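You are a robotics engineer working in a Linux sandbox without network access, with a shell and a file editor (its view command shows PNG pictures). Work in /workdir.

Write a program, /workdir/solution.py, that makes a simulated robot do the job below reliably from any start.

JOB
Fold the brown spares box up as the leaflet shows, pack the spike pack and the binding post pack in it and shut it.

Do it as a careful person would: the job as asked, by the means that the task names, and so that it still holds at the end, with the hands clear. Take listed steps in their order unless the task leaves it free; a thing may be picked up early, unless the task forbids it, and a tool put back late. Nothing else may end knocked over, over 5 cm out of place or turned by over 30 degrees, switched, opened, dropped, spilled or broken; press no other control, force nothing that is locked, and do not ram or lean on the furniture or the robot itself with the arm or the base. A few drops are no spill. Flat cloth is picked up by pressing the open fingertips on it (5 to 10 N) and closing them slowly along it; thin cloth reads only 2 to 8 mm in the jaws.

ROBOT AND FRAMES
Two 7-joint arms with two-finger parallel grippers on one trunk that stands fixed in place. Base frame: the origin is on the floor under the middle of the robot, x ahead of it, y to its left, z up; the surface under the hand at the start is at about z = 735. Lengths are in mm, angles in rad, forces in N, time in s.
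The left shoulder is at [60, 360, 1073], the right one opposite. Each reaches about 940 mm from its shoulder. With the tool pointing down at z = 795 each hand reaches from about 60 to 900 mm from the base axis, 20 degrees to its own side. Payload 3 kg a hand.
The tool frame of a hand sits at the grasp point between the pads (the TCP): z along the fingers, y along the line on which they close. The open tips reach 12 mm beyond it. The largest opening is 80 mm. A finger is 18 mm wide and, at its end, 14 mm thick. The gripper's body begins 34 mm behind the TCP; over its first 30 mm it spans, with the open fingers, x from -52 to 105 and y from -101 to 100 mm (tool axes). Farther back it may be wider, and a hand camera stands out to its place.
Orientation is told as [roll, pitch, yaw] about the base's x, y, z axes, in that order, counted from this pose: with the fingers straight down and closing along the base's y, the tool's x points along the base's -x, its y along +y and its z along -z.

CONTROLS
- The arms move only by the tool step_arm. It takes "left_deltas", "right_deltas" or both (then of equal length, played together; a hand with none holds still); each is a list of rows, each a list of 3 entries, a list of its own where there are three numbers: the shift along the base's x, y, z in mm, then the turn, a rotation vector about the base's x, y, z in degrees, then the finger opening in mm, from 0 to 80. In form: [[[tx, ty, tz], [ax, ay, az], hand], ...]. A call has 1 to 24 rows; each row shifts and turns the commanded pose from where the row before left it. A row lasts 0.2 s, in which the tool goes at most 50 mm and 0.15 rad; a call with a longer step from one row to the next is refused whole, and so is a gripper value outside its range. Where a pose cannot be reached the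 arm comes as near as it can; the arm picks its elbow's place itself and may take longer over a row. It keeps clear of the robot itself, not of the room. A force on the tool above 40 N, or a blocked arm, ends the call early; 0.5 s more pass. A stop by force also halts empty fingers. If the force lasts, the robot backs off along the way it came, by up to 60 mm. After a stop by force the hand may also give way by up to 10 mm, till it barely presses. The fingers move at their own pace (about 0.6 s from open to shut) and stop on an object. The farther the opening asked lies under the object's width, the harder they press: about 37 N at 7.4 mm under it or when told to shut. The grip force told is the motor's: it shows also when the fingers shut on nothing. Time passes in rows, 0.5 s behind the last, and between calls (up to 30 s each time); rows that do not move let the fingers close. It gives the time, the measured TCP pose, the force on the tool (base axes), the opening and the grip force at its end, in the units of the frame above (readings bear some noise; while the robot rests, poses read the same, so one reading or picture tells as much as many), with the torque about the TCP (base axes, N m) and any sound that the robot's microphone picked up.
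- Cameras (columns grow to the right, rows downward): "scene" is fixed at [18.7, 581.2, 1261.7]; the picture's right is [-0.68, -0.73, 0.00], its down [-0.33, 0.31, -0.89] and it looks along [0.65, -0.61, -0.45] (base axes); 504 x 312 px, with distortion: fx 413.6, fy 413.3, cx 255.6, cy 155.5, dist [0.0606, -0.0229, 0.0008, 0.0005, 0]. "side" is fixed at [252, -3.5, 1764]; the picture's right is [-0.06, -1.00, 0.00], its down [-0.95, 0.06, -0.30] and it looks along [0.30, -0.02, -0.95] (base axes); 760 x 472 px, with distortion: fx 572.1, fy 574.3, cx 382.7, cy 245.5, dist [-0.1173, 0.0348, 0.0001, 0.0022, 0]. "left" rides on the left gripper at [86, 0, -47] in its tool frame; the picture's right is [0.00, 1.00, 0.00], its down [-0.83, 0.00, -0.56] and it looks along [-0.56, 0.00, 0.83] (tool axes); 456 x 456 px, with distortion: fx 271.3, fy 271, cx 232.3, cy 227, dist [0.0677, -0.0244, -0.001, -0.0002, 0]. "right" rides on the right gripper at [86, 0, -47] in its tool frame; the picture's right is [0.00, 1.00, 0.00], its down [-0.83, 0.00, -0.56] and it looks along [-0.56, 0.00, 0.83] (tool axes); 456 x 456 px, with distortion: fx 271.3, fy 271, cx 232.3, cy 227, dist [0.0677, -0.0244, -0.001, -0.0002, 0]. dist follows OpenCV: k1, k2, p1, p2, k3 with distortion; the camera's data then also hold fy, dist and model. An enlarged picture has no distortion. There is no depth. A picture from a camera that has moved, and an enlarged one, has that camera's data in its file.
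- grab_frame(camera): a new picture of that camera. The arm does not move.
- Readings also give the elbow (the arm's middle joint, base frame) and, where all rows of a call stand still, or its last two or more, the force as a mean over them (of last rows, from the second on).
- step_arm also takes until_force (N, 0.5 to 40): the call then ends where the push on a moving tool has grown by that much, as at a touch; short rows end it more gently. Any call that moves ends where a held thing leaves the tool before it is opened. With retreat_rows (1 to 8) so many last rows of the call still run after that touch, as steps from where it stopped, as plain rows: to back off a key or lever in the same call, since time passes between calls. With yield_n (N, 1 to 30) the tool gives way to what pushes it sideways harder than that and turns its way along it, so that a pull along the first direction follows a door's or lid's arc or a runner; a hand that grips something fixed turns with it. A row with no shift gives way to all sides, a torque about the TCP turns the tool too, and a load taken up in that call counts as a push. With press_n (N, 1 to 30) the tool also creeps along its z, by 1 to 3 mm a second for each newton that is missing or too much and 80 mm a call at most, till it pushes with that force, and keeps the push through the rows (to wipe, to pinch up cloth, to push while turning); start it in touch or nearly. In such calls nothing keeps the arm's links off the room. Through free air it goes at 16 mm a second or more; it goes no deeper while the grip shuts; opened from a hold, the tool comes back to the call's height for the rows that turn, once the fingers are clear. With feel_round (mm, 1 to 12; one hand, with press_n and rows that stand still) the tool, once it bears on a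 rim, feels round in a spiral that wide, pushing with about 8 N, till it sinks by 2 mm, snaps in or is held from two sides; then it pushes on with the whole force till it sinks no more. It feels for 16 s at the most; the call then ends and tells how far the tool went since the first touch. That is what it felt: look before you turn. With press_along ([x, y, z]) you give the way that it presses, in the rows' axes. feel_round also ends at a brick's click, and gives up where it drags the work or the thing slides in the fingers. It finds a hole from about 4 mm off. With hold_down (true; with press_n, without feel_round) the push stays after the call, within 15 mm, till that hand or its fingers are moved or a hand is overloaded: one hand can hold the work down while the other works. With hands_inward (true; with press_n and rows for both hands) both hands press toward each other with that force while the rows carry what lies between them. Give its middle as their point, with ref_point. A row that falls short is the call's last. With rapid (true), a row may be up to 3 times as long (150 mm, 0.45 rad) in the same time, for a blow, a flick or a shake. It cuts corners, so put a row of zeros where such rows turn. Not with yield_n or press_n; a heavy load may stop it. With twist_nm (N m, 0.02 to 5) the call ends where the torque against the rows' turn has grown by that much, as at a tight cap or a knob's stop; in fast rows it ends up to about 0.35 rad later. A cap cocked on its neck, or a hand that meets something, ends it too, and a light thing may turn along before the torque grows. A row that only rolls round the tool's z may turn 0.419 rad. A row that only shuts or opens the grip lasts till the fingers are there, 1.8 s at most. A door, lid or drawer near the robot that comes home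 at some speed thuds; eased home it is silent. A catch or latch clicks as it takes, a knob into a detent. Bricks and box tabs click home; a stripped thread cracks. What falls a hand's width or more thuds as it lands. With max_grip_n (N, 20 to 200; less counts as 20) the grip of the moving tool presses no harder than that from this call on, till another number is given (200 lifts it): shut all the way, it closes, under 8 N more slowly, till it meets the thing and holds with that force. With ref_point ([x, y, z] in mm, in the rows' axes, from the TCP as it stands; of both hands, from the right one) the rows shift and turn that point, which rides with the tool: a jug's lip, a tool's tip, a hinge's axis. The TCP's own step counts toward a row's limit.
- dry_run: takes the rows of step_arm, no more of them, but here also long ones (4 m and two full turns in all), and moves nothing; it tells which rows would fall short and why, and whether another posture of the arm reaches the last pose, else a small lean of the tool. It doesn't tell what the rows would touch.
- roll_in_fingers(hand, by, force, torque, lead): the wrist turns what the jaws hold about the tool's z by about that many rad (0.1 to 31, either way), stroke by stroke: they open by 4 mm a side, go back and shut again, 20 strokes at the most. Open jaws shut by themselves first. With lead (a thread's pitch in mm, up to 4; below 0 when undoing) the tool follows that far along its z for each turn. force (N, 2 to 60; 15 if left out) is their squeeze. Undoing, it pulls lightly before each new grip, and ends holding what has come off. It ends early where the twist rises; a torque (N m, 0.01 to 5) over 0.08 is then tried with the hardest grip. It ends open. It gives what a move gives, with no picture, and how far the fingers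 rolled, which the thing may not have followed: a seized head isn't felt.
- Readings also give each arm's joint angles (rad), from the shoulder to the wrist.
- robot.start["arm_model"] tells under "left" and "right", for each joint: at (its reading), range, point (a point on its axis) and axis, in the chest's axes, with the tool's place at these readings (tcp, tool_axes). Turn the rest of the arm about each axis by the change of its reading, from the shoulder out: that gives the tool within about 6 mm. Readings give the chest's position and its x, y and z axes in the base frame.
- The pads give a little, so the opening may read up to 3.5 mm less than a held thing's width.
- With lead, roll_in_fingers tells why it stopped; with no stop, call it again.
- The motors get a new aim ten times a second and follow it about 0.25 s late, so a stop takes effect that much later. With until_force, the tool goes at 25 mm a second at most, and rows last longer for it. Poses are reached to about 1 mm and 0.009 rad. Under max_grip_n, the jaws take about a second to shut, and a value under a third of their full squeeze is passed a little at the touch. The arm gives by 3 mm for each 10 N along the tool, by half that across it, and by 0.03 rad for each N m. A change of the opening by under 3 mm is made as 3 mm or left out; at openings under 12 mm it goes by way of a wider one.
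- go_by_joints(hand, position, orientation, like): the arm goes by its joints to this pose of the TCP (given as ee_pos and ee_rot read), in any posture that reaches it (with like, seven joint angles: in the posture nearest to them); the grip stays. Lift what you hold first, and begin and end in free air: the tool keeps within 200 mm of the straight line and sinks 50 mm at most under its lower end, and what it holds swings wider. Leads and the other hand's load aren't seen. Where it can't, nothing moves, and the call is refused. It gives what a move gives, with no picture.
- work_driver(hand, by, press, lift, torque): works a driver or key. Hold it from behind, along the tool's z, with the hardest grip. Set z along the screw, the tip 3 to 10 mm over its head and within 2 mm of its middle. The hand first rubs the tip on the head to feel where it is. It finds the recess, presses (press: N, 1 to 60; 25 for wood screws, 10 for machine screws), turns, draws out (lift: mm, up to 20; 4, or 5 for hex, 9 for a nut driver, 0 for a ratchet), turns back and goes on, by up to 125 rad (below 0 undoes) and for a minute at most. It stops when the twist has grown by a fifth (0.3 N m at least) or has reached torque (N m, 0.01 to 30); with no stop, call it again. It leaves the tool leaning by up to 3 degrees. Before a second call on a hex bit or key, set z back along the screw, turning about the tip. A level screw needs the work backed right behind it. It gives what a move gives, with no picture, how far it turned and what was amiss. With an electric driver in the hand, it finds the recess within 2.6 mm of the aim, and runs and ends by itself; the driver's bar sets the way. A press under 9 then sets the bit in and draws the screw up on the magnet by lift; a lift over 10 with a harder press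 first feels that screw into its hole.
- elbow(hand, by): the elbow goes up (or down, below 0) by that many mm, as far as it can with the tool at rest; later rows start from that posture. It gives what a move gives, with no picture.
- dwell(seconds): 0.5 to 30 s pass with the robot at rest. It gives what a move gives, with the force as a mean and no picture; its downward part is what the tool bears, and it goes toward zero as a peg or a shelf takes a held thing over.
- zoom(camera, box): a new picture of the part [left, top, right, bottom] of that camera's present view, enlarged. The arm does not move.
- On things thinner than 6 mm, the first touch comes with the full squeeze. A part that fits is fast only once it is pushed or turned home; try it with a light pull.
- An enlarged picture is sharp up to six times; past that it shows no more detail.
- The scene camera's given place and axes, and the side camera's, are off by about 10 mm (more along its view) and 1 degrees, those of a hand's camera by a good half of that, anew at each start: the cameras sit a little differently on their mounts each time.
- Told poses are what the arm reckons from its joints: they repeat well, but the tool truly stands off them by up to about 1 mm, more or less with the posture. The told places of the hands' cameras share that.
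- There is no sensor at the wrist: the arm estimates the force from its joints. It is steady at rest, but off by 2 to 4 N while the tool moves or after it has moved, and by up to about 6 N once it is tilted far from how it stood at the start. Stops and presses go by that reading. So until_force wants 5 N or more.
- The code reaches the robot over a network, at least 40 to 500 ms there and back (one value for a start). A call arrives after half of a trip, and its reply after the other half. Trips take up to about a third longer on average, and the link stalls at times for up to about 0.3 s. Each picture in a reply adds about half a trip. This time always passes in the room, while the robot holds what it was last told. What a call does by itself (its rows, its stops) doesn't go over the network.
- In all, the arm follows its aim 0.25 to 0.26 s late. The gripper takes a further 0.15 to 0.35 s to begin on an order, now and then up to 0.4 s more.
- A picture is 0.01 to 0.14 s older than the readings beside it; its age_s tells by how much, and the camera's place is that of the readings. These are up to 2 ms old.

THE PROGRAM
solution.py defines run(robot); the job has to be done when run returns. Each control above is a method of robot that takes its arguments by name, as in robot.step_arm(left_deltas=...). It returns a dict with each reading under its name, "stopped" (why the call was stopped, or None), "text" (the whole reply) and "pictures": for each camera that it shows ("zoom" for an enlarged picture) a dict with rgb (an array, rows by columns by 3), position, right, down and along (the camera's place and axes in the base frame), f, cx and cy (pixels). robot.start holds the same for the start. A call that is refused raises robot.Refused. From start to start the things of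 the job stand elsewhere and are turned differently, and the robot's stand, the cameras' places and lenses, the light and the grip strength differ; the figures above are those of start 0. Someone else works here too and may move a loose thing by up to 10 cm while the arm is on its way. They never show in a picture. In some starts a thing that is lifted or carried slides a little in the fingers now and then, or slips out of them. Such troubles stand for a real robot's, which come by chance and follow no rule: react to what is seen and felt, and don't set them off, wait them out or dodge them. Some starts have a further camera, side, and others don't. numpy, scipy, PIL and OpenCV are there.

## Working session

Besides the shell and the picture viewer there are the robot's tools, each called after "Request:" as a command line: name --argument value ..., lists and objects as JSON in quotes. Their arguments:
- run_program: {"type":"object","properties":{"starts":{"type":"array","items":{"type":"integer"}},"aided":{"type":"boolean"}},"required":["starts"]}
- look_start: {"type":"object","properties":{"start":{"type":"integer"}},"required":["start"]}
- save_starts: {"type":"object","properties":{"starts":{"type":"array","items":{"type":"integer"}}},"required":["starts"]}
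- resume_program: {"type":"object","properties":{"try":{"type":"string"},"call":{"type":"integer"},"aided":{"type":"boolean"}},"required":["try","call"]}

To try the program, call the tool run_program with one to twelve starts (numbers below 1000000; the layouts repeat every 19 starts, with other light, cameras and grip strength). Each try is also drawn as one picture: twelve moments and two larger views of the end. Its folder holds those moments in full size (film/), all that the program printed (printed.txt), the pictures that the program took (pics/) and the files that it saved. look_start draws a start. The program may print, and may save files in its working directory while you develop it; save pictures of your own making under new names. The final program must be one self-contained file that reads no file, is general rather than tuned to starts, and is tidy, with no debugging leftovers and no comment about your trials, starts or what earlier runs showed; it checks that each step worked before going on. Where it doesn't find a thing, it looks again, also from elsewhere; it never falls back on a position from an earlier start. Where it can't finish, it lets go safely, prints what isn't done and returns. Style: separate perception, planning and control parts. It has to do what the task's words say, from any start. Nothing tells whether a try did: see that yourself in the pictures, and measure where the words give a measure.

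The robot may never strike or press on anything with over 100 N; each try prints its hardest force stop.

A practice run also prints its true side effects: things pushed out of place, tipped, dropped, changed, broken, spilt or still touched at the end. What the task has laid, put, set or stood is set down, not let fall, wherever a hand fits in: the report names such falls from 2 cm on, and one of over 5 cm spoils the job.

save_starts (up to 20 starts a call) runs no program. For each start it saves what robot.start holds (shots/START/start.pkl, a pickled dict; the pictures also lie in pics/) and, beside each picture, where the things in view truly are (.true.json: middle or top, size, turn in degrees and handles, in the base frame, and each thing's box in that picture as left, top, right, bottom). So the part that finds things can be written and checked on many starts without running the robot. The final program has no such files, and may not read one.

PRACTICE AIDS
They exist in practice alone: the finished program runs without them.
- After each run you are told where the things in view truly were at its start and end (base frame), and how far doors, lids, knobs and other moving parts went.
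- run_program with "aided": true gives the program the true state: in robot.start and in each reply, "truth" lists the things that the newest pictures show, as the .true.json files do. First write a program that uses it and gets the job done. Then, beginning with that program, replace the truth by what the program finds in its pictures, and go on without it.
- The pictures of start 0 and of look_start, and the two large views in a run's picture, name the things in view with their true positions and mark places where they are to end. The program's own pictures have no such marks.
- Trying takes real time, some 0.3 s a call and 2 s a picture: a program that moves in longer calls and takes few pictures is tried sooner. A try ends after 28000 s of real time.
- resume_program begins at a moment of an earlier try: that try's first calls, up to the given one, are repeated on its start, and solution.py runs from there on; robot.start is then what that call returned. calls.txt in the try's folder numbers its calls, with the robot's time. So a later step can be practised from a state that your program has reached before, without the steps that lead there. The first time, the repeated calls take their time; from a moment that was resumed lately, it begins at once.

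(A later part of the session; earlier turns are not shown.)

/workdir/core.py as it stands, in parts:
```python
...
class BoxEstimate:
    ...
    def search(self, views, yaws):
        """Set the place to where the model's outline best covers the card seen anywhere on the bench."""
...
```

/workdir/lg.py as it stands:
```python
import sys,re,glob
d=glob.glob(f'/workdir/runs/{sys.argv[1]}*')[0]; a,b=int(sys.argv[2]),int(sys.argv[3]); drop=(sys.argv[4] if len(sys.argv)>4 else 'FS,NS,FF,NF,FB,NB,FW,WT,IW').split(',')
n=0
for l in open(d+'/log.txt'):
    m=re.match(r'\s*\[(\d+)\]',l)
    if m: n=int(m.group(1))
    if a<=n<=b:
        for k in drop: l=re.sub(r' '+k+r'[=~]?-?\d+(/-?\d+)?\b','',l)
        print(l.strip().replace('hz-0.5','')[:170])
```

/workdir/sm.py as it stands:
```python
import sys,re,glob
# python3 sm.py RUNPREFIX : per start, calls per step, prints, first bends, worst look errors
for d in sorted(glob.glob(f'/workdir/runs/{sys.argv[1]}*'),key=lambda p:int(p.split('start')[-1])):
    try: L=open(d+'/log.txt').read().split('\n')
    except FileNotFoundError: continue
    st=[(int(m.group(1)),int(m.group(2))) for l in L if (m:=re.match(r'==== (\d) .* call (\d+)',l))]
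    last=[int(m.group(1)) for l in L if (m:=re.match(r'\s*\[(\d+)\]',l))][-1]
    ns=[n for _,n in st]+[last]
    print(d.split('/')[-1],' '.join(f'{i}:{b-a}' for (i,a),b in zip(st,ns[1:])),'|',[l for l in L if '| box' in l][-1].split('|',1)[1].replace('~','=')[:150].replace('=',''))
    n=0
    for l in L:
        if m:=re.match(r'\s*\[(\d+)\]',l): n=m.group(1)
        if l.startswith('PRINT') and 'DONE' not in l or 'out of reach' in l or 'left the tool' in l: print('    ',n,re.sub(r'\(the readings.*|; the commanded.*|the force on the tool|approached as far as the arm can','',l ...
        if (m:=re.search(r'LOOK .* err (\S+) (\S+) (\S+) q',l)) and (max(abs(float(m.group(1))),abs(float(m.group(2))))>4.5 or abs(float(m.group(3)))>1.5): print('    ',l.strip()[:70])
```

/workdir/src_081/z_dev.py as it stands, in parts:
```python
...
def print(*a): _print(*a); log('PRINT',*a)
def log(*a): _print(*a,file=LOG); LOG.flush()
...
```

```bash
cd /workdir && cat > wg.py <<'E'
"""wg.py RUN: flap/wing events in step 6"""
import sys,re,glob
for d in sorted(glob.glob(f'/workdir/runs/{sys.argv[1]}*')):
    L=open(d+'/log.txt').read(); i=L.find('==== 6'); j=L.find('==== 7'); 
    if i<0: continue
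    out=[]; last=None
    for l in L[i:j if j>0 else None].split('\n'):
        if 'PRINT' in l: out.append('!')
        if 'LOOK' in l:
            m=re.search(r'at (\d+) (-?\d+) (\S+)',l); s=' '.join(f'{a}{b}' for a,b in re.findall(r'(FL|NWG|FWG)-?\d+/(-?\d+)',l))
            if s!=last:
                ch=[t for t in s.split() if last is None or t not in last.split()]
                out.append('%s(%s,%.0f)'%('+'.join(ch),m.group(2),float(m.group(3)))); last=s
    print(d[-3:],' '.join(out[:22]))
E
python3 wg.py 082; python3 sm.py 082 2>/dev/null | cut -c1-200 | head -14
```

```text
191 FL0(-27,-0) FL12(-27,-0) FL55(-25,-0) NWG6(-26,-0) NWG60(-11,10) NWG97(-11,9) FWG0(-11,10) !
194 FL0(-135,1) ! FL4(-139,0) FL6(-139,0) FL28(-125,0) !
195 FL0(-154,0) FL1(-152,0) !
196 FL0(-79,0) FL13(-78,0) FL56(-76,0) NWG12(-76,0) NWG95(-74,1) FWG12(-74,1) FWG94(-75,0)
197 FL0(-111,0) FL13(-110,0) FL58(-108,-0) FL57+NWG3(-108,-0) NWG82(-100,4) NWG100(-100,4) FWG12(-100,4) FWG95(-101,3)
199 FL0(-111,1) FL12(-109,1) FL52(-102,0) NWG9(-102,0) NWG96(-101,1) FWG11(-101,1) FWG94(-101,0)
201 FL-0(-77,1) FL11(-74,1) FL54(-70,1) NWG11(-70,0) NWG97(-69,1) FWG12(-70,1) FWG96(-69,0)
204 FL0(-70,0) FL12(-69,0) FL57(-65,0) NWG2(-66,0) NWG10(-65,0) NWG94(-64,1) FL56+FWG6(-63,0) FWG95(-61,-1)
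205 ! FL-0(-154,0) FL12(-147,0) FL55(-142,-0) FL54+NWG0(-142,-0) NWG4(-141,1) NWG78(-134,7) NWG98(-134,7) ! FWG0(-147,-0) FWG12(-147,-0) FWG99(-146,-0)
206 FL0(-115,1) FL12(-115,1) FL48(-106,1) NWG4(-106,0) NWG76(-98,7) NWG99(-98,7) FWG8(-99,6) FWG95(-100,6)
207 FL0(-113,0) FL10(-109,0) FL54(-105,0) NWG4(-104,0) NWG94(-103,2) FWG12(-103,2) FWG91(-104,1)
208 FL-0(-75,1) ! FL10(-77,1) FL18(-72,0) FL56(-69,0) NWG4(-68,0) NWG80(-62,4) FL55+NWG99(-63,4) FWG3(-63,4) FWG91(-63,2)
082_start191 0:12 1:48 2:48 3:58 4:63 5:21 6:213 |  FS90 NS89 FF90 NF90 FB89 NB87 FW89 WT87 IW92 BW40 FL55 NWG97 | box 617 -11 9.6
     306 !! right hand out of reach, : row 4 (row 4: the arm would meet the other arm; short by 18.0 mm and 0.0 rad)
     307 !! right hand out of reach, : row 2 (row 2: the arm would meet the other arm; short by 3.0 mm and 0.0 rad)
     319 !! right hand out of reach, : row 4 (row 4: the arm would meet the other arm; short by 18.0 mm and 0.0 rad)
     320 !! right hand out of reach, : row 1 (row 1: the arm would meet the other arm; short by 3.0 mm and 0.0 rad)
     332 !! right hand out of reach, : row 4 (row 4: the arm would meet the other arm; short by 18.0 mm and 0.0 rad)
     345 !! right hand out of reach, : row 4 (row 4: the arm would meet the other arm; short by 18.0 mm and 0.0 rad)
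     358 !! right hand out of reach, : row 4 (row 4: the arm would meet the other arm; short by 18.0 mm and 0.0 rad)
     359 !! right hand out of reach, : row 2 (row 2: the arm would meet the other arm; short by 3.0 mm and 0.0 rad)
     371 !! right hand out of reach, : row 4 (row 4: the arm would meet the other arm; short by 18.0 mm and 0.0 rad)
     384 !! right hand out of reach, : row 4 (row 4: the arm would meet the other arm; short by 16.0 mm and 0.0 rad)
     397 !! right hand out of reach, : row 4 (row 4: the arm would meet the other arm; short by 18.0 mm and 0.0 rad)
     398 !! right hand out of reach, : row 2 (row 2: the arm would meet the other arm; short by 3.0 mm and 0.0 rad)
     410 !! right hand out of reach, : row 4 (row 4: the arm would meet the other arm; short by 18.0 mm and 0.0 rad)
```

```bash
cd /workdir && n=$(grep '==== 9' runs/082_start206/log.txt | awk '{print $NF}'); python3 lg.py 082_start206 $n $((n+22)) FS,NS,FF,NF,FB,NB,FW,WT,IW,FWG,NWG | cut -c1-120;  n=$(grep '==== 6' runs/082_start206/log.txt | awk '{print $NF}'); python3 lg.py 082_start206 $((n+11)) $((n+20)) | cut -c1-120
```

```text
[348] LOOK l at 540 -102 -0.3 err 1.2 -0.7 -0.0 q 0.97 BW37/37 LID1/-1 FL48/48
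pack 348 spike [573. -84.  89.] miss 2.3 ([572.0, -81.0, 749.0], -90.0)
pack 348 bindi [ 509. -134.   89.] miss 1.9 ([509.0, -132.0, 749.0], -90.0)
[348] end of step at 540 -102 -0.3 err 1.2 -0.7 -0.0 q  BW37/37 LID1/-1 FL48/48
==== 9 shut the lid call 348
[349] 834s L(1,83,130.8) F1,0,-0 w62 g0 | BW=37 FL=48 | box 539 -102 -0.2
[350] LOOK l at 540 -102 -0.3 err 0.9 -0.8 -0.1 q 1.00 BW37/37 LID1/-1 FL48/48
[351] 837s L(1,83,63.6) F1,0,-0 w40 g0 | BW=37 FL=48 | box 539 -102 -0.2
[352] 839s L(2,84,55.6) F1,2,6 w40 g0 | BW=37 FL=48 | box 539 -102 -0.2
[353] 842s R(44,-315,77.0) F2,-0,-1 w72 g0 | BW~37 FL=48 | box 539 -102 -0.2
[354] 847s R(42,-157,189.5) F2,-1,0 w72 g0 | BW~37 LID=4 FL=48 | box 539 -102 -0.2
[355] 851s R(41,-39,142.2) F-0,-1,0 w72 g1 | BW~37 LID=34 FL=48 | box 539 -102 -0.2
[356] 854s R(42,-56,111.4) F0,1,2 w72 g0 | BW=90 LID=36 FL=48 | box 539 -102 -0.2
[357] 855s L(0,83,89.7) F2,0,-2 w40 g0 | BW=90 LID=36 FL=48 | box 539 -101 -0.2
[358] 856s L(0,155,167.4) F2,1,-1 w40 g0 | BW=90 LID=36 FL=48 | box 539 -100 -0.5
[359] LOOK l at 540 -101 -0.6 err 1.3 -0.6 -0.1 q 1.00 BW90/90 LID38/36 FL48/48
[360] 860s R(42,-33,80.0) F2,1,0 w72 g0 | BW=90 LID=67 FL=48 | box 539 -98 -0.8
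[361] 864s R(-1,-71,65.0) F1,1,1 w72 g1 | BW=90 LID=67 FL=48 | box 540 -96 -1.1
[362] LOOK l at 542 -97 -1.1 err 1.2 -0.7 0.0 q 0.98 BW90/90 LID68/67 FL48/48
[363] 866s R(1,-63,61.3) F1,-1,-2 w72 g0 | BW=90 LID=66 FL=48 | box 541 -94 -1.0
[364] 868s L(1,118,69.0) F2,1,-1 w40 g0 | BW=90 LID=65 FL=48 | box 541 -94 -1.0
[365] 872s L(1,86,59.0) F0,19,3 w40 g1 | BW=84 LID=69 FL=74 | box 542 -95 -1.8
[366] 874s R(2,-66,66.2) F-2,-13,13 w71 g0 | BW=84 LID=70 FL=73 | box 543 -95 -1.8
[367] 875s R(1,-66,67.3) F-6,-20,21 w71 g0 | BW=85 LID=70 FL=72 | box 543 -95 -1.2
[368] 876s R(3,-64,69.3) F-2,-3,2 w72 g0 | BW=85 LID=70 FL=64 | box 542 -98 -1.8
!! stopped in row 2 (right hand): the force on the tool passed its limit at 42 N (the readings are from after the stop);
PRINT shutting the lid: stopped in row 2 (right hand): the force on the tool passed its limit at 42 N (the readings are 
[369] 878s L(1,93,110.6) F1,4,-1 w40 g0 | BW=85 LID=70 FL=-18 | box 543 -98 -1.8
[370] 879s R(2,-64,109.2) F1,1,-2 w72 g0 | BW=85 LID=58 FL=3 | box 543 -98 -1.8
[229] LOOK r at 538 -115 0.7 err -0.6 -0.4 0.2 q 0.90 BW90/88 FL11/12 TILT90
[230] 541s R(1,-326,17.6) F1,1,-0 w50 g0 | BW=88 FL=12 | box 538 -114 0.5 z87 
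[231] 546s R(1,-293,37.9) F2,-4,-0 w50 g2 | BW=90 FL=66 | box 538 -106 0.6 z87 
[232] 548s R(1,-281,37.6) F1,-3,0 w50 g2 | BW=90 FL=84 | box 538 -106 0.6 z87 
[233] 550s R(1,-281,37.6) F1,-3,0 w50 g2 | BW=90 FL=84 | box 538 -106 0.6 z87 
[234] 559s L(-0,-119,180.2) F1,-1,20 w80 g0 R(1,-280,37.5) F1,-3,0 w50 g1 | BW=90 FL=84 | box 538 -106 0.6 z87 
[235] 562s R(0,-327,71.1) F1,-1,-2 w50 g0 | BW=90 FL=49 | box 538 -106 0.6 z87 
[236] 564s R(0,-327,110.1) F2,1,-2 w50 g0 | BW=90 FL=49 | box 538 -106 0.6 z87 
[237] 565s R(0,-330,130.2) F2,-0,-2 w57 g0 | BW=91 FL=48 | box 538 -106 0.6 z87 
[238] LOOK r at 538 -106 0.6 err 0.6 0.4 -0.0 q 0.98 0.97 BW90/91 FL46/48 TILT90
```

```bash
cd /workdir && wc -l src/*.py && cat src/e_job.py
```

```text
  206 src/a_model.py
  300 src/b_see.py
  461 src/c_plan.py
  170 src/d_ctl.py
  610 src/e_job.py
  101 src/z_dev.py
 1848 total
# ======================================================================== the job

GOOD_FIT = 0.5
TRIES = 6
FOLDING_TRIES = 12
FRONT = ('front wall', 'wall top', 'inner wall')
BACK = ('floor', 'back wall', 'lid')


def angles(name, low, high, step=4.0):
    return [{name: angle} for angle in np.arange(low, high + 0.1, step)]


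class Job:
    """The steps of the job. Each looks before it acts, checks what came of it and tries again if need be."""

    def __init__(self, robot):
        self.arms = Arms(robot)
        self.cameras = {hand: Camera() for hand in HANDS}
        self.box = BoxEstimate()
        self.bench = None
        self.packs = {}
        self.holding = {}
        self.front_states = FRONT_UNROLLED

    def steps(self):
        return [('find the blank', self.survey),
                ('lay the blank square', self.lay_out),
                ('fold the sides up', self.fold_sides),
                ('fold the ears in', self.fold_ears),
                ('roll the front wall over and lock its tabs', self.lock_front),
                ('fold the back wall up', self.fold_back),
                ('fold the flap and the wings', self.fold_lid_rims),
                ('set the tray on its floor', self.level_tray),
                ('pack the two packs', self.pack_all),
                ('shut the lid', self.shut)]

    def repeat(self, what, is_done, action, check, tries=TRIES):
        """Act and check till it is done. After trouble both hands let go, and the check says how things stand."""
        for _ in range(tries):
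            if is_done():
                return
            try:
                action()
                check()
            except Trouble as trouble:
                print(f'{what}: {trouble}')
                self.back_off()
                check()
        if not is_done():
            raise Trouble(f'{what}: no success in {tries} tries')

    # ---------------------------------------------------------------- looking

    def view(self, hand):
        return View(self.cameras[hand], self.arms.picture(hand), list(self.arms.solids(hand)))

    def look(self, hands, *choices):
        """Update the box from the cameras of these hands, as they stand; each choice lists angles to pick from."""
        views = [self.view(hand) for hand in hands]
        place, folds = self.box.place, dict(self.box.folds)
        for anywhere in (False, True):
            if anywhere:
                self.box.search(views, place.yaw + np.arange(-40, 41, 4))
                self.box.fit(views, (24, 14, 7))
            for _ in range(2 if choices else 1):
                for options in choices:
                    self.box.choose(views, options)
                fit = self.box.fit(views)
            if fit >= GOOD_FIT:
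                return views
            self.box.place, self.box.folds = place, dict(folds)
        raise Trouble('the box is not where and how it was expected')

    def look_from(self, poses, *choices):
        """Look from these poses over the box; if it is not made out, look again from higher up."""
        for hand in poses:
            self.arms.rise(hand, 110)
        self.arms.fly(self.box.place, poses)
        try:
            views = self.look(list(poses), *choices)
        except Trouble:
            self.back_off()
            for hand in HANDS:
                self.arms.rise(hand, 270)
            self.arms.fly(self.box.place, HIGH_LOOKOUT)
            views = self.look(HANDS, *choices)
        self.note_packs(views)

    def overlook(self, *choices):
        """Look from above with each hand that is free."""
        poses = {**LOOKOUT, 'right': BEHIND_LID} if self.lid_angle() > 10 else LOOKOUT
        self.look_from({hand: poses[hand] for hand in HANDS if hand not in self.holding}, *choices)

    def approach(self, hand, pose):
        """Hover at a pose in the box's frame and look again, till the box is found where it was expected."""
        self.let_go(hand)
        self.arms.rise(hand, 90)
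        for _ in range(TRIES):
            place = self.box.place
            self.do(hand, [flight(pose)])
            self.arms.lift_elbow(hand)
            self.look([hand])
            if math.dist(place[:2], self.box.place[:2]) < 12 and abs(place.yaw - self.box.place.yaw) < 5:
                return
        raise Trouble('the box does not stay in its place')

    # ---------------------------------------------------------------- holding

    def do(self, hand, strokes):
        self.arms.follow(hand, self.box.place, strokes)

    def hold(self, hold):
        """Press the card on the bench with the open fingertips."""
        if self.holding.get(hold.hand) == hold:
            return
        self.approach(hold.hand, hold_pose(hold, 100))
        self.check_place()
        self.press(hold)

    def press(self, hold):
        self.do(hold.hand, [flight(hold_pose(hold, 8), step=25)])
        self.holding[hold.hand] = hold
        self.arms.bear_down(hold.hand, self.box.place, hold_pose(hold, 0), hold.force)

    def grip_side(self):
        if self.holding.get('right') == 'side':
            return
        self.approach('right', side_grip_pose(-95, 110, 44))
        self.check_place()
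        self.holding['right'] = 'side'
        self.do('right', plan_side_grip())
        if not 1.0 < self.arms.opening('right') < 9:
            raise Trouble('the side is not in the fingers')

    def grip_front(self):
        if self.holding.get('left') == 'front wall':
            return
        self.approach('left', wall_pinch(110, grip=44))
        self.holding['left'] = 'front wall'
        packed = any(self.floor_at(place) for place in self.packs.values())
        self.do('left', plan_front_grip(32.0 if packed else PINCH_HEIGHT))
        self.check_wall_grip('left')

    def grip_tray(self):
        """The right hand takes the front wall, however far the tray is tipped."""
        self.let_go('right')
        self.arms.rise('right', 150)
        if self.is_standing():
            self.do('right', [flight(tray_pose(90, 260, 44))])
        else:
            self.let_go('left')
            self.do('left', [flight(BEFORE_TRAY)])
            self.do('right', [flight(tray_pose(self.box.folds['floor'], 260, 44))])
            self.approach('right', tray_pose(self.box.folds['floor'], 120, 44))
        self.holding['right'] = 'tray'
        self.do('right', plan_tray_grip(self.box.folds['floor']))
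        self.check_wall_grip('right')

    def check_wall_grip(self, hand):
        if not 5 < self.arms.opening(hand) < 13:
            raise Trouble('the front wall is not in the fingers')

    def hold_wall_top(self):
        self.approach('left', wall_top_pose(130, 0))
        self.check_place(2 * ROOM_TO_DRIFT)
        self.holding['left'] = 'wall top'
        self.do('left', plan_wall_top_hold())

    def let_go(self, *hands):
        for hand in hands:
            held = self.holding.pop(hand, None)
            if held in PACK_SIZE and self.arms.opening(hand) > 15:
                self.arms.lower(hand, 6)
            if held is not None or self.arms.aim[hand].grip < 30:
                self.arms.open_up(hand)
                if held in ('tray', STANDING_HOLD):
                    self.arms.withdraw(hand, 80)
                self.arms.rise(hand, 90)

    def back_off(self):
        """Both hands let go and rise, a free one first."""
        for hand in sorted(HANDS, key=self.holding.__contains__):
            for _ in range(2):
                with suppress(Trouble):
                    self.let_go(hand)
                    self.arms.rise(hand, 110)
        if self.lid_angle() > 10:
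            self.arms.rise('right', 270)
            self.arms.fly(self.box.place, {'right': BEHIND_LID})

    # ---------------------------------------------------------------- finding and laying out

    def survey(self):
        for points in SURVEY_POINTS:
            self.cameras = {hand: Camera() for hand in HANDS}
            self.arms.fly(BASE, {hand: tool(point, DOWN, 80) for hand, point in zip(HANDS, points)})
            views = [self.view(hand) for hand in HANDS]
            self.box.search(views, range(-90, 91, 4))
            if self.box.fit(views, (24, 14, 7, 4)) < 0.15:
                continue
            for poses in CALIBRATION_POSES:
                self.arms.fly(self.box.place, dict(zip(HANDS, poses)))
                views += [self.view(hand) for hand in HANDS]
            for camera in self.cameras.values():
                camera.learn_colours([view for view in views if view.camera is camera], self.box.solids())
            if self.box.fit(views, cameras=list(self.cameras.values())) > 0.72:
                self.bench = Bench(views, self.box.solids())
                self.note_packs(views)
                return
        raise Trouble('the blank was not found')

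    def is_locked(self):
        return self.box.folds['front wall'] > 80

    def work_place(self):
        return work_place(self.box.place, self.bench.edge, LID_REACHES if self.is_locked() else TRAY_REACHES)

    def is_in_place(self, slack=6.0):
        place, goal = self.box.place, self.work_place()
        return abs(place.x - goal.x) < slack and abs(place.y - goal.y) < 2 * slack and abs(place.yaw) < slack / 2

    def check_place(self, slack=ROOM_TO_DRIFT):
        if not self.is_in_place(slack):
            raise Trouble('the box has left its place')

    def pack_to_move(self):
        """A pack, if any, that lies where room is needed or where the hand cannot stand upright, and a place for it."""
        for name in PACK_SIZE:
            if name not in self.packs:
                self.search_pack(name)
        goal = self.work_place()
        needed = room_needed(self.box.place, goal, work_place(goal, self.bench.edge, LID_REACHES))
        for name, place in sorted(self.packs.items(), key=lambda item: -item[1].y):
            if room_left(pack_rim(name, place), needed) < 6 or stretch('left', place) > REACH:
                others = [self.packs[other] for other in PACK_SIZE if other != name]
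                spot = parking_place(name, place, needed, self.bench, others, goal.x + 130)
                if math.dist(spot[:2], place[:2]) > 8 or abs(wrap(spot.yaw - place.yaw, 180)) > 15:
                    return name, spot
        return None

    def lay_out(self, slack=6.0):
        """Move the packs out of the way, and slide the blank square to where both hands reach all of it."""
        for _ in range(2 * TRIES):
            try:
                if errand := self.pack_to_move():
                    name, spot = errand
                    self.put(name, self.pick(name), spot, 38.0)
                elif self.is_in_place(slack):
                    return
                else:
                    self.slide(self.work_place())
            except Trouble as trouble:
                print(f'laying out: {trouble}')
                self.back_off()
            self.overlook()
        self.check_place()

    def slide(self, goal):
        """Drag the blank under the fingertips of both hands; it lags behind them by about a quarter."""
        self.back_off()
        before = self.box.place
        self.look_from(slide_poses(110))
        place = self.box.place
        if math.dist(before[:2], place[:2]) > 12:
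            return

        def pressed(frames):
            return {hand: [self.arms.pushing(hand, frame.carry(pose), -9 * UP) for frame in frames]
                    for hand, pose in slide_poses(CARD).items()}

        self.arms.fly(place, slide_poses(30))
        self.arms.fly(place, slide_poses(10))
        self.arms.move(pressed([place]), 3)
        places = [place.toward(goal, share) for share in np.linspace(0, 1.25, 7)[1:]]
        self.arms.move(pressed(places), 2.2, 2)
        self.box.place = goal
        self.arms.fly(places[-1], slide_poses(60))

    def draw_tray(self, slack=6.0):
        """Draw the tray by its front wall to where the left hand reaches the back wall."""
        for _ in range(TRIES):
            if self.is_in_place(slack):
                return
            self.grip_front()
            self.let_go('right')
            place, goal, aim = self.box.place, self.work_place(), self.arms.aim['left']
            held = Pose(place.from_base(aim.position), place.axes.T @ aim.axes)
            self.arms.move({'left': [goal.carry(held), Pose(), Pose()]}, 6, 1)
            self.box.place = goal
            self.overlook()

    # ---------------------------------------------------------------- the packs

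    def floor_at(self, place):
        inside = gap_to((SIDE_X, BACK_Y, FRONT_Y), self.box.place.from_base(place.origin)[None]) < 0
        return CARD if inside else 0.0

    def see_pack(self, view, name):
        found = find_pack(view, name)
        if found and self.floor_at(found.place):
            found = find_pack(view, name, CARD)
        if found and found.place.x > self.bench.edge and stretch('left', found.place) < REACH + 200:
            return found
        return None

    def note_packs(self, views):
        """A pack that is seen from afar near its known place keeps that place."""
        for name in PACK_SIZE:
            found = [item for view in views if (item := self.see_pack(view, name))]
            if found:
                place = min(found, key=lambda item: item.miss).place
                if name not in self.packs or math.dist(place[:2], self.packs[name][:2]) > 15:
                    self.packs[name] = facing_robot(place)

    def search_pack(self, name):
        self.let_go('left')
        self.arms.rise('left', 200)
        for x, y in SEARCH_POINTS:
            self.arms.fly(BASE, {'left': tool((x, y, 260), DOWN, 80)})
            self.note_packs([self.view('left')])
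            if name in self.packs:
                return
        raise Trouble(f'the {name} was not found')

    def close_in(self, name):
        """Bring the left hand down over a pack, looking anew at each height."""
        self.let_go('left')
        heights = [110, 55]
        for _ in range(2 * TRIES):
            if name not in self.packs:
                self.search_pack(name)
            place = self.packs[name]
            self.arms.rise('left', heights[0])
            height = max(heights[0], 75) if self.floor_at(place) else heights[0]
            self.arms.fly(BASE, {'left': pack_pose(place, height, PACK_SIZE[name][1] + 26)})
            found = self.see_pack(self.view('left'), name)
            if found is None:
                del self.packs[name]
            else:
                self.packs[name] = found.place._replace(yaw=place.yaw + wrap(found.place.yaw - place.yaw, 180))
            if found is None or math.dist(found.place[:2], place[:2]) > 12:
                heights = [110, 55]
            elif not (heights := heights[1:]):
                return self.packs[name]
        raise Trouble(f'the {name} was not seen from close by')

    def pick(self, name):
        """Take a pack across its width; tell the hand's pose in the pack's frame."""
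        place = self.close_in(name)
        floor = self.floor_at(place)
        grasp = pack_pose(place, floor + grasp_height(place, PACK_SIZE[name][1] + 26))
        self.arms.follow('left', BASE, [flight(pack_pose(place, floor + 36), step=15), Stroke([grasp], 5, guard=14)])
        self.holding['left'] = name
        self.arms.follow('left', BASE, [gripping(0, rest=5)])
        self.check_grasp(name)
        return Pose(place.from_base(grasp.position) - floor * UP, place.axes.T @ grasp.axes)

    def check_grasp(self, name):
        if abs(self.arms.opening('left') - PACK_SIZE[name][1]) > 7:
            raise Trouble(f'the {name} is not in the fingers')

    def put(self, name, grasp, spot, clearance):
        """Carry the held pack with its underside this high, and set it down."""
        def at(place, height):
            return place.carry(grasp._replace(position=grasp.position + height * UP))

        floor = self.floor_at(spot)
        for stroke in (flight(at(self.packs[name], clearance), step=15), flight(at(spot, clearance), step=25),
                       flight(at(spot, floor + 18), step=15)):
            self.arms.follow('left', BASE, [stroke])
            self.check_grasp(name)
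        with suppress(Touch):
            self.arms.follow('left', BASE, [Stroke([at(spot, floor - 1)], 4, guard=9)])
        self.packs[name] = spot
        del self.holding['left']
        self.arms.follow('left', BASE, [gripping(PACK_SIZE[name][1] + 10, rest=3), flight(at(spot, 100), step=25)])

    def is_packed(self, name):
        return name in self.packs and leaves_room_for_lid(self.box.place.from_base(pack_rim(name, self.packs[name])))

    def stow(self, name):
        self.draw_tray(ROOM_TO_DRIFT)
        self.let_go('left')
        others = [self.box.place.from_base(place.origin) for other, place in self.packs.items()
                  if other != name and self.floor_at(place)]
        spot, place = spot_in_box(others), self.box.place
        self.put(name, self.pick(name), Place(*place.to_base(spot)[:2], place.yaw - 90), 70.0)

    def look_into_box(self, name):
        self.packs.pop(name, None)
        self.look_from({'left': TRAY_LOOKOUT})

    def pack_all(self):
        for name in PACK_SIZE:
            self.repeat(f'packing the {name}', partial(self.is_packed, name), partial(self.stow, name),
                        partial(self.look_into_box, name))

    # ---------------------------------------------------------------- the tray

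    def is_folded(self, name, least):
        return self.box.folds[name] > least

    def bend_and_fold(self, name, crease, top):
        """Start a panel if it lies flat, then fold it over; a second time a little farther."""
        self.approach('right', crease.hover(100))
        if self.box.folds[name] < 8:
            self.do('right', plan_first_bend(crease))
            self.box.expect(name, 0.35 * FIRST_BEND, 8)
            self.do('right', [flight(crease.hover())])
            self.look(['right'])
            if self.box.folds[name] < 6:
                return
        if self.box.folds[name] > 0.45 * top:
            top += 6
        self.do('right', plan_fold(crease, self.box.folds[name], top))
        self.box.expect(name, min(0.57 * top, 95), 5)

    def fold_side(self, sx):
        self.lay_out(ROOM_TO_DRIFT)
        self.hold(INNER_WALL_HOLD)
        self.bend_and_fold(side_name(sx), side_crease(sx), 168)

    def look_at_side(self, sx):
        name, ears = side_name(sx), [ear_name(sx, sy) for sy in (1, -1)]
        self.box.doubt.update(dict.fromkeys([name] + ears, 5))
        self.overlook([{name: a, **dict.fromkeys(ears, -20 if a > 80 else 0)} for a in range(0, 112, 4)],
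                      *[angles(ear, -60, 10, 7) for ear in ears])

    def fold_sides(self):
        for sx in (1, -1):
            self.repeat(f'folding the {side_name(sx)}', partial(self.is_folded, side_name(sx), 85),
                        partial(self.fold_side, sx), partial(self.look_at_side, sx), FOLDING_TRIES)

    def fold_ear(self, sx, sy):
        hand, hold = ('left', EARS_HOLD) if sy > 0 else ('right', INNER_WALL_HOLD)
        self.lay_out(ROOM_TO_DRIFT)
        self.hold(hold)
        self.approach(hand, ear_pose(hand, sx, sy, -18, 32, 64, 110))
        self.do(hand, plan_ear(hand, sx, sy))
        self.box.expect(ear_name(sx, sy), 86, 2)

    def fold_ears(self):
        for sy, sx in itertools.product((-1, 1), (1, -1)):
            name = ear_name(sx, sy)
            self.repeat(f'folding the {name}', partial(self.is_folded, name, 70), partial(self.fold_ear, sx, sy),
                        partial(self.overlook, [{name: angle} for angle in (86, -40, -20, 0, 20)]))
        self.box.trust(0.5)

    def expect_front(self, folds, doubt):
        for name, angle in zip(FRONT, folds):
            self.box.expect(name, angle, doubt)

    def roll_front(self):
        if not self.is_folded('front wall', 30):
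            self.lay_out(ROOM_TO_DRIFT)
        self.grip_side()
        self.approach('left', tool((0, 170, 120), DOWN, 66))
        if not self.is_folded('front wall', 30):
            if sum(self.box.folds[name] for name in FRONT) < 12:
                self.do('left', plan_first_bend(INNER_WALL_CREASE))
            self.do('left', plan_front_wall())
            self.expect_front(FRONT_RAISED, 8)
            self.look(['left'], self.front_options())
        if self.is_folded('front wall', 30):
            self.holding['left'] = 'front wall'
            rolled = self.box.folds['wall top'] + self.box.folds['inner wall'] > 85
            self.do('left', plan_take_over() if rolled else plan_roll_over())
            self.front_states = FRONT_ROLLED
            self.do('left', plan_fold_down())
            self.drive_tabs_home()

    def drive_tabs_home(self):
        self.do('left', [gripping(0, rest=4)])
        for _ in range(2 * TRIES):
            if self.arms.opening('left') < 12.5:
                break
            self.do('left', plan_tab_nudge(self.arms.opening('left')))
        else:
            raise Trouble('the inner wall did not close up to the front wall')
        self.do('left', plan_tab_push())
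        self.arms.open_up('left')
        self.do('left', [flight(wall_pinch(75, grip=None), step=25), flight(seating_pose(WALL_HEIGHT + 8))])
        self.arms.bear_down('left', self.box.place, seating_pose(WALL_HEIGHT), 24)
        self.let_go('left')
        self.expect_front(FRONT_LOCKED, 2)

    def front_options(self):
        return [dict(zip(FRONT, state)) for state in self.front_states]

    def look_at_front(self):
        self.overlook(self.front_options())

    def lock_front(self):
        self.repeat('locking the front wall', self.is_locked, self.roll_front, self.look_at_front, FOLDING_TRIES)
        self.expect_front(FRONT_LOCKED, 0)
        for sx in (1, -1):
            for name, angle in ((side_name(sx), 90), (ear_name(sx, 1), 90), (ear_name(sx, -1), 87)):
                self.box.expect(name, angle, 0)
        self.let_go('right')

    # ---------------------------------------------------------------- the lid

    def lid_angle(self):
        return self.box.folds['back wall'] + self.box.folds['lid']

    def expect_back(self, folds, doubts):
        for name, angle, doubt in zip(BACK, folds, doubts):
            self.box.expect(name, angle, doubt)

    def look_at_back(self, states):
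        self.let_go('left')
        self.arms.rise('right', 270)
        self.arms.fly(self.box.place, {'right': BEHIND_LID})
        self.box.doubt.update(dict.fromkeys(BACK, 5.0))
        self.look_from({'left': LID_LOOKOUT}, [dict(zip(BACK, state)) for state in states])
        if self.box.folds['floor'] < 7:
            self.box.expect('floor', 0, 0)

    def is_standing(self):
        return self.holding.get('left') == STANDING_HOLD

    def tip_tray(self, goal):
        """Turn the tray by its front wall, in the place where the lid is worked on."""
        self.box.place = self.work_place()
        self.do('right', plan_tipping(self.box.folds['floor'], goal))
        self.check_wall_grip('right')

    def stand_tray(self):
        """Fold the back wall up by tipping the tray onto it: the lid stays on the bench, which backs its creases."""
        self.grip_tray()
        self.tip_tray(90)
        self.expect_back((90, 90, 0), (1, 1, 0))
        self.do('left', [flight(hold_pose(STANDING_HOLD, 70))])
        self.press(STANDING_HOLD)
        self.let_go('right')

    def look_at_rim(self, name):
        """Look at a wing or the flap; if the tray has been let go, at how that has come to rest."""
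        if self.is_standing():
            self.box.doubt[name] = 5
            self.look_from({'right': FLAP_CREASE.hover(130) if name == 'flap' else WING_LOOKOUT}, angles(name, 0, 120))
        else:
            self.look_at_back(TRAY_STATES)

    def fold_back(self):
        self.repeat('folding the back wall up', self.is_standing, self.stand_tray, partial(self.look_at_rim, 'flap'))

    def is_rim_folded(self, name, least):
        return self.is_standing() and self.is_folded(name, least)

    def fold_rim(self, name, crease, top):
        if self.is_standing():
            self.check_place(1.5 * ROOM_TO_DRIFT)
            self.bend_and_fold(name, crease, top)
        else:
            self.stand_tray()

    def fold_lid_rims(self):
        """The flap is left to spring out, so that it will bear on the inner wall and keep the lid shut."""
        for name, crease, top, least in (('flap', FLAP_CREASE, 100, 46), (wing_name(-1), wing_crease(-1), 168, 86),
                                         (wing_name(1), wing_crease(1), 168, 86)):
            self.repeat(f'folding the {name}', partial(self.is_rim_folded, name, least),
                        partial(self.fold_rim, name, crease, top), partial(self.look_at_rim, name), FOLDING_TRIES)
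        self.box.trust(0.5)

    def set_tray_down(self):
        self.grip_tray()
        self.let_go('left')
        self.do('left', [flight(BEFORE_TRAY)])
        self.tip_tray(0)
        self.expect_back((0, 37, 0), (0, 5, 5))
        self.let_go('right')

    def level_tray(self):
        self.repeat('setting the tray down', lambda: self.box.folds['floor'] == 0, self.set_tray_down,
                    partial(self.look_at_back, TRAY_STATES))

    def close_lid(self):
        self.draw_tray(1.5 * ROOM_TO_DRIFT)
        self.hold_wall_top()
        self.do('right', plan_lid_raise() + plan_lid_takeover())
        del self.holding['left']
        self.do('left', [flight(wall_top_pose(85)), flight(flap_push(150, 170, 15))])
        self.expect_back((0, 90, max(38, self.box.folds['lid'])), (0, 3, 3))
        self.look(['left'])
        self.do('right', plan_lid_lowering())
        self.expect_back((0, 89, 68), (0, 3, 3))
        self.look(['left'])
        for hand, strokes in plan_tucking():
            self.do(hand, strokes)

    def shut(self):
        self.repeat('shutting the lid', lambda: self.lid_angle() > 176, self.close_lid,
                    partial(self.look_at_back, LID_STATES))


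def run(robot):
    job = Job(robot)
    steps = job.steps()
    for number, (_, step) in enumerate(steps):
        try:
            step()
        except (Trouble, robot.Refused) as trouble:
            print(f'Stopped: {trouble}. Not done: ' + '; '.join(name for name, _ in steps[number:]))
            break
    else:
        print('The box is folded up, packed and shut.')
    with suppress(Trouble, robot.Refused):
        job.back_off()
```

```bash
cd /workdir && cat src/d_ctl.py
```

```text
# ======================================================================== control

GRIP_LIMIT = 21.0
GIVE = 0.40


class Trouble(Exception):
    """A move was stopped, or a step did not give what it should."""


class Touch(Trouble):
    """A guarded move has met something."""


class Arms:
    """Plays strokes as rows and keeps track of what the arms were told."""

    def __init__(self, robot):
        self.robot = robot
        self.reading = robot.start
        self.aim = {hand: Pose(grip=float(np.clip(round(self.opening(hand)), 0, 80))) for hand in HANDS}
        self.anchor(*HANDS)

    def pose(self, hand):
        axes = Rotation.from_euler('xyz', self.reading[hand + '_ee_rot']).as_matrix() @ DOWN
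        return Pose(vec(*self.reading[hand + '_ee_pos']), axes)

    def force(self, hand):
        return vec(*self.reading[hand + '_force'])

    def opening(self, hand):
        return self.reading[hand + '_opening']

    def anchor(self, *hands):
        """Count further moves from the measured pose: right in free air, and after a stop."""
        for hand in hands:
            self.aim[hand] = self.pose(hand)._replace(grip=self.aim[hand].grip)

    def wait(self, seconds):
        self.reading = self.robot.dwell(seconds=seconds)

    def stages(self, paths, step, turn):
        """Cut the hands' paths, which are walked side by side, into poses one row apart."""
        last = {hand: self.aim[hand] for hand in paths}
        stages = []
        for poses in zip(*paths.values()):
            legs = {}
            for hand, pose in zip(paths, poses):
                start = last[hand]
                last[hand] = Pose(*(old if new is None else new for old, new in zip(start, pose)))
                legs[hand] = (start, last[hand].position - start.position,
                              Rotation.from_matrix(last[hand].axes @ start.axes.T).as_rotvec())
            count = max(max(math.ceil(np.linalg.norm(shift) / step), math.ceil(math.degrees(np.linalg.norm(spin)) / turn))
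                        for _, shift, spin in legs.values())
            for share in np.linspace(0, 1, max(count, 1) + 1)[1:]:
                stages.append({hand: Pose(start.position + share * shift, cv2.Rodrigues(share * spin)[0] @ start.axes,
                                          last[hand].grip) for hand, (start, shift, spin) in legs.items()})
        return stages

    def play(self, stages, guard):
        arguments = {'until_force': guard} if guard else {}
        for stage in stages:
            for hand, pose in stage.items():
                spin = Rotation.from_matrix(pose.axes @ self.aim[hand].axes.T).as_rotvec(degrees=True)
                arguments.setdefault(hand + '_deltas', []).append(
                    [(pose.position - self.aim[hand].position).tolist(), spin.tolist(), float(np.clip(pose.grip, 0, 80))])
                self.aim[hand] = pose
        self.reading = self.robot.step_arm(max_grip_n=GRIP_LIMIT, **arguments)
        return self.reading['stopped']

    def move(self, paths, step=40.0, turn=8.0, guard=None):
        """Walk paths in the base frame. Card that slips off a finger stops a call; the move then goes on."""
        stages = self.stages(paths, step, turn)
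        for _ in range(6):
            stopped = None
            while stages and not (stopped := self.play(stages[:24], guard)):
                stages = stages[24:]
            if not stopped:
                return
            idle = {hand: self.aim[hand] for hand in HANDS if hand not in paths}
            self.anchor(*HANDS)
            if 'left the tool' not in stopped:
                raise (Touch if guard else Trouble)(stopped)
            row = re.search(r'stopped in row (\d+)', self.reading['text'])
            stages = [{**idle, **stage} for stage in stages[min(int(row.group(1)) if row else 1, len(stages)) - 1:]]
            stages[:1] = self.stages({hand: [pose] for hand, pose in stages[0].items()}, step, turn)
        raise Trouble('the move was stopped again and again')

    @staticmethod
    def pushing(hand, pose, force):
        """The aim with which the tool pushes with this force at this pose: it lies deeper by what the arm gives."""
        out = vec(*(pose.position[:2] - SHOULDER[hand]), 0)
        length = np.linalg.norm(out)
        frame = np.column_stack([out / length, np.cross(UP, out / length), UP])
        give = vec((0.39, 0, 0.126), (0, 0.5, 0), (0.126, 0, 0.08 + 0.00068 * length))
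        return pose._replace(position=pose.position + frame @ give @ frame.T @ force)

    def follow(self, hand, place, strokes):
        """Play strokes that are planned in the frame of this place."""
        for stroke in strokes:
            poses = [place.carry(pose) for pose in stroke.poses]
            if stroke.push is not None:
                poses = [self.pushing(hand, pose, place.axes @ stroke.push) for pose in poses]
            self.move({hand: poses + [Pose()] * stroke.rest}, stroke.step, stroke.turn, stroke.guard)
            if stroke.wait:
                self.wait(stroke.wait)
            if stroke.in_air:
                self.anchor(hand)

    def fly(self, place, poses):
        """Both hands, or one, through free air."""
        self.move({hand: [place.carry(pose)] for hand, pose in poses.items()})
        self.anchor(*poses)

    def shift(self, hand, offset, step=3.0):
        self.move({hand: [Pose(self.aim[hand].position + offset), Pose(), Pose()]}, step)

    def rise(self, hand, height):
        """Straight up, till the fingertips are at least this high over the bench."""
        position = self.aim[hand].position
        if position[2] < BENCH_Z + TIP + height:
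            self.move({hand: [Pose(vec(*position[:2], BENCH_Z + TIP + height))]}, 25)
            self.anchor(hand)

    def withdraw(self, hand, distance):
        """Back along the fingers."""
        aim = self.aim[hand]
        self.move({hand: [Pose(aim.position - distance * aim.axes[:, 2])]}, 10)
        self.anchor(hand)

    def lift_elbow(self, hand):
        """Put an elbow that has drifted in toward the other arm back up."""
        out = vec(*(self.aim[hand].position[:2] - SHOULDER[hand]), 0)
        inward = np.cross(UP, out / np.linalg.norm(out)) * (-1 if hand == 'left' else 1)
        if (vec(*self.reading[hand + '_elbow']) - vec(*SHOULDER[hand], 0)) @ inward > 50:
            self.reading = self.robot.elbow(hand=hand, by=150)
            self.anchor(hand)

    def lower(self, hand, height):
        """Straight down, till the hand meets something or the fingertips are this high over the bench."""
        with suppress(Touch):
            self.move({hand: [Pose(vec(*self.aim[hand].position[:2], BENCH_Z + TIP + height))]}, 5, guard=9)

    def open_up(self, hand):
        """Take the push off the hand, then open its fingers clear of what they held."""
        opened = Pose(grip=max(self.aim[hand].grip, self.opening(hand) + 24))
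        self.move({hand: [Pose(self.pose(hand).position), Pose(), opened] + [Pose()] * 3}, 5)

    def bear_down(self, hand, place, pose, force):
        """From just above, press on what lies at this pose, and trim the push by feel."""
        unloaded = self.force(hand)[2]
        self.follow(hand, place, [Stroke([pose], 3, push=-force * UP, rest=2)])
        for _ in range(2):
            missing = force - (self.force(hand)[2] - unloaded)
            if abs(missing) < 2.5:
                return
            self.shift(hand, -UP * np.clip(GIVE * missing, -4, 4))
        if self.force(hand)[2] - unloaded < force / 2:
            raise Trouble('the hand found nothing to press on')

    def solids(self, seen_from):
        for hand in HANDS:
            pose = self.pose(hand)
            for solid in hand_solids(self.opening(hand), hand != seen_from):
                yield solid @ pose.axes.T + pose.position

    def picture(self, hand):
        return self.robot.grab_frame(camera=hand)['pictures'][hand]
```

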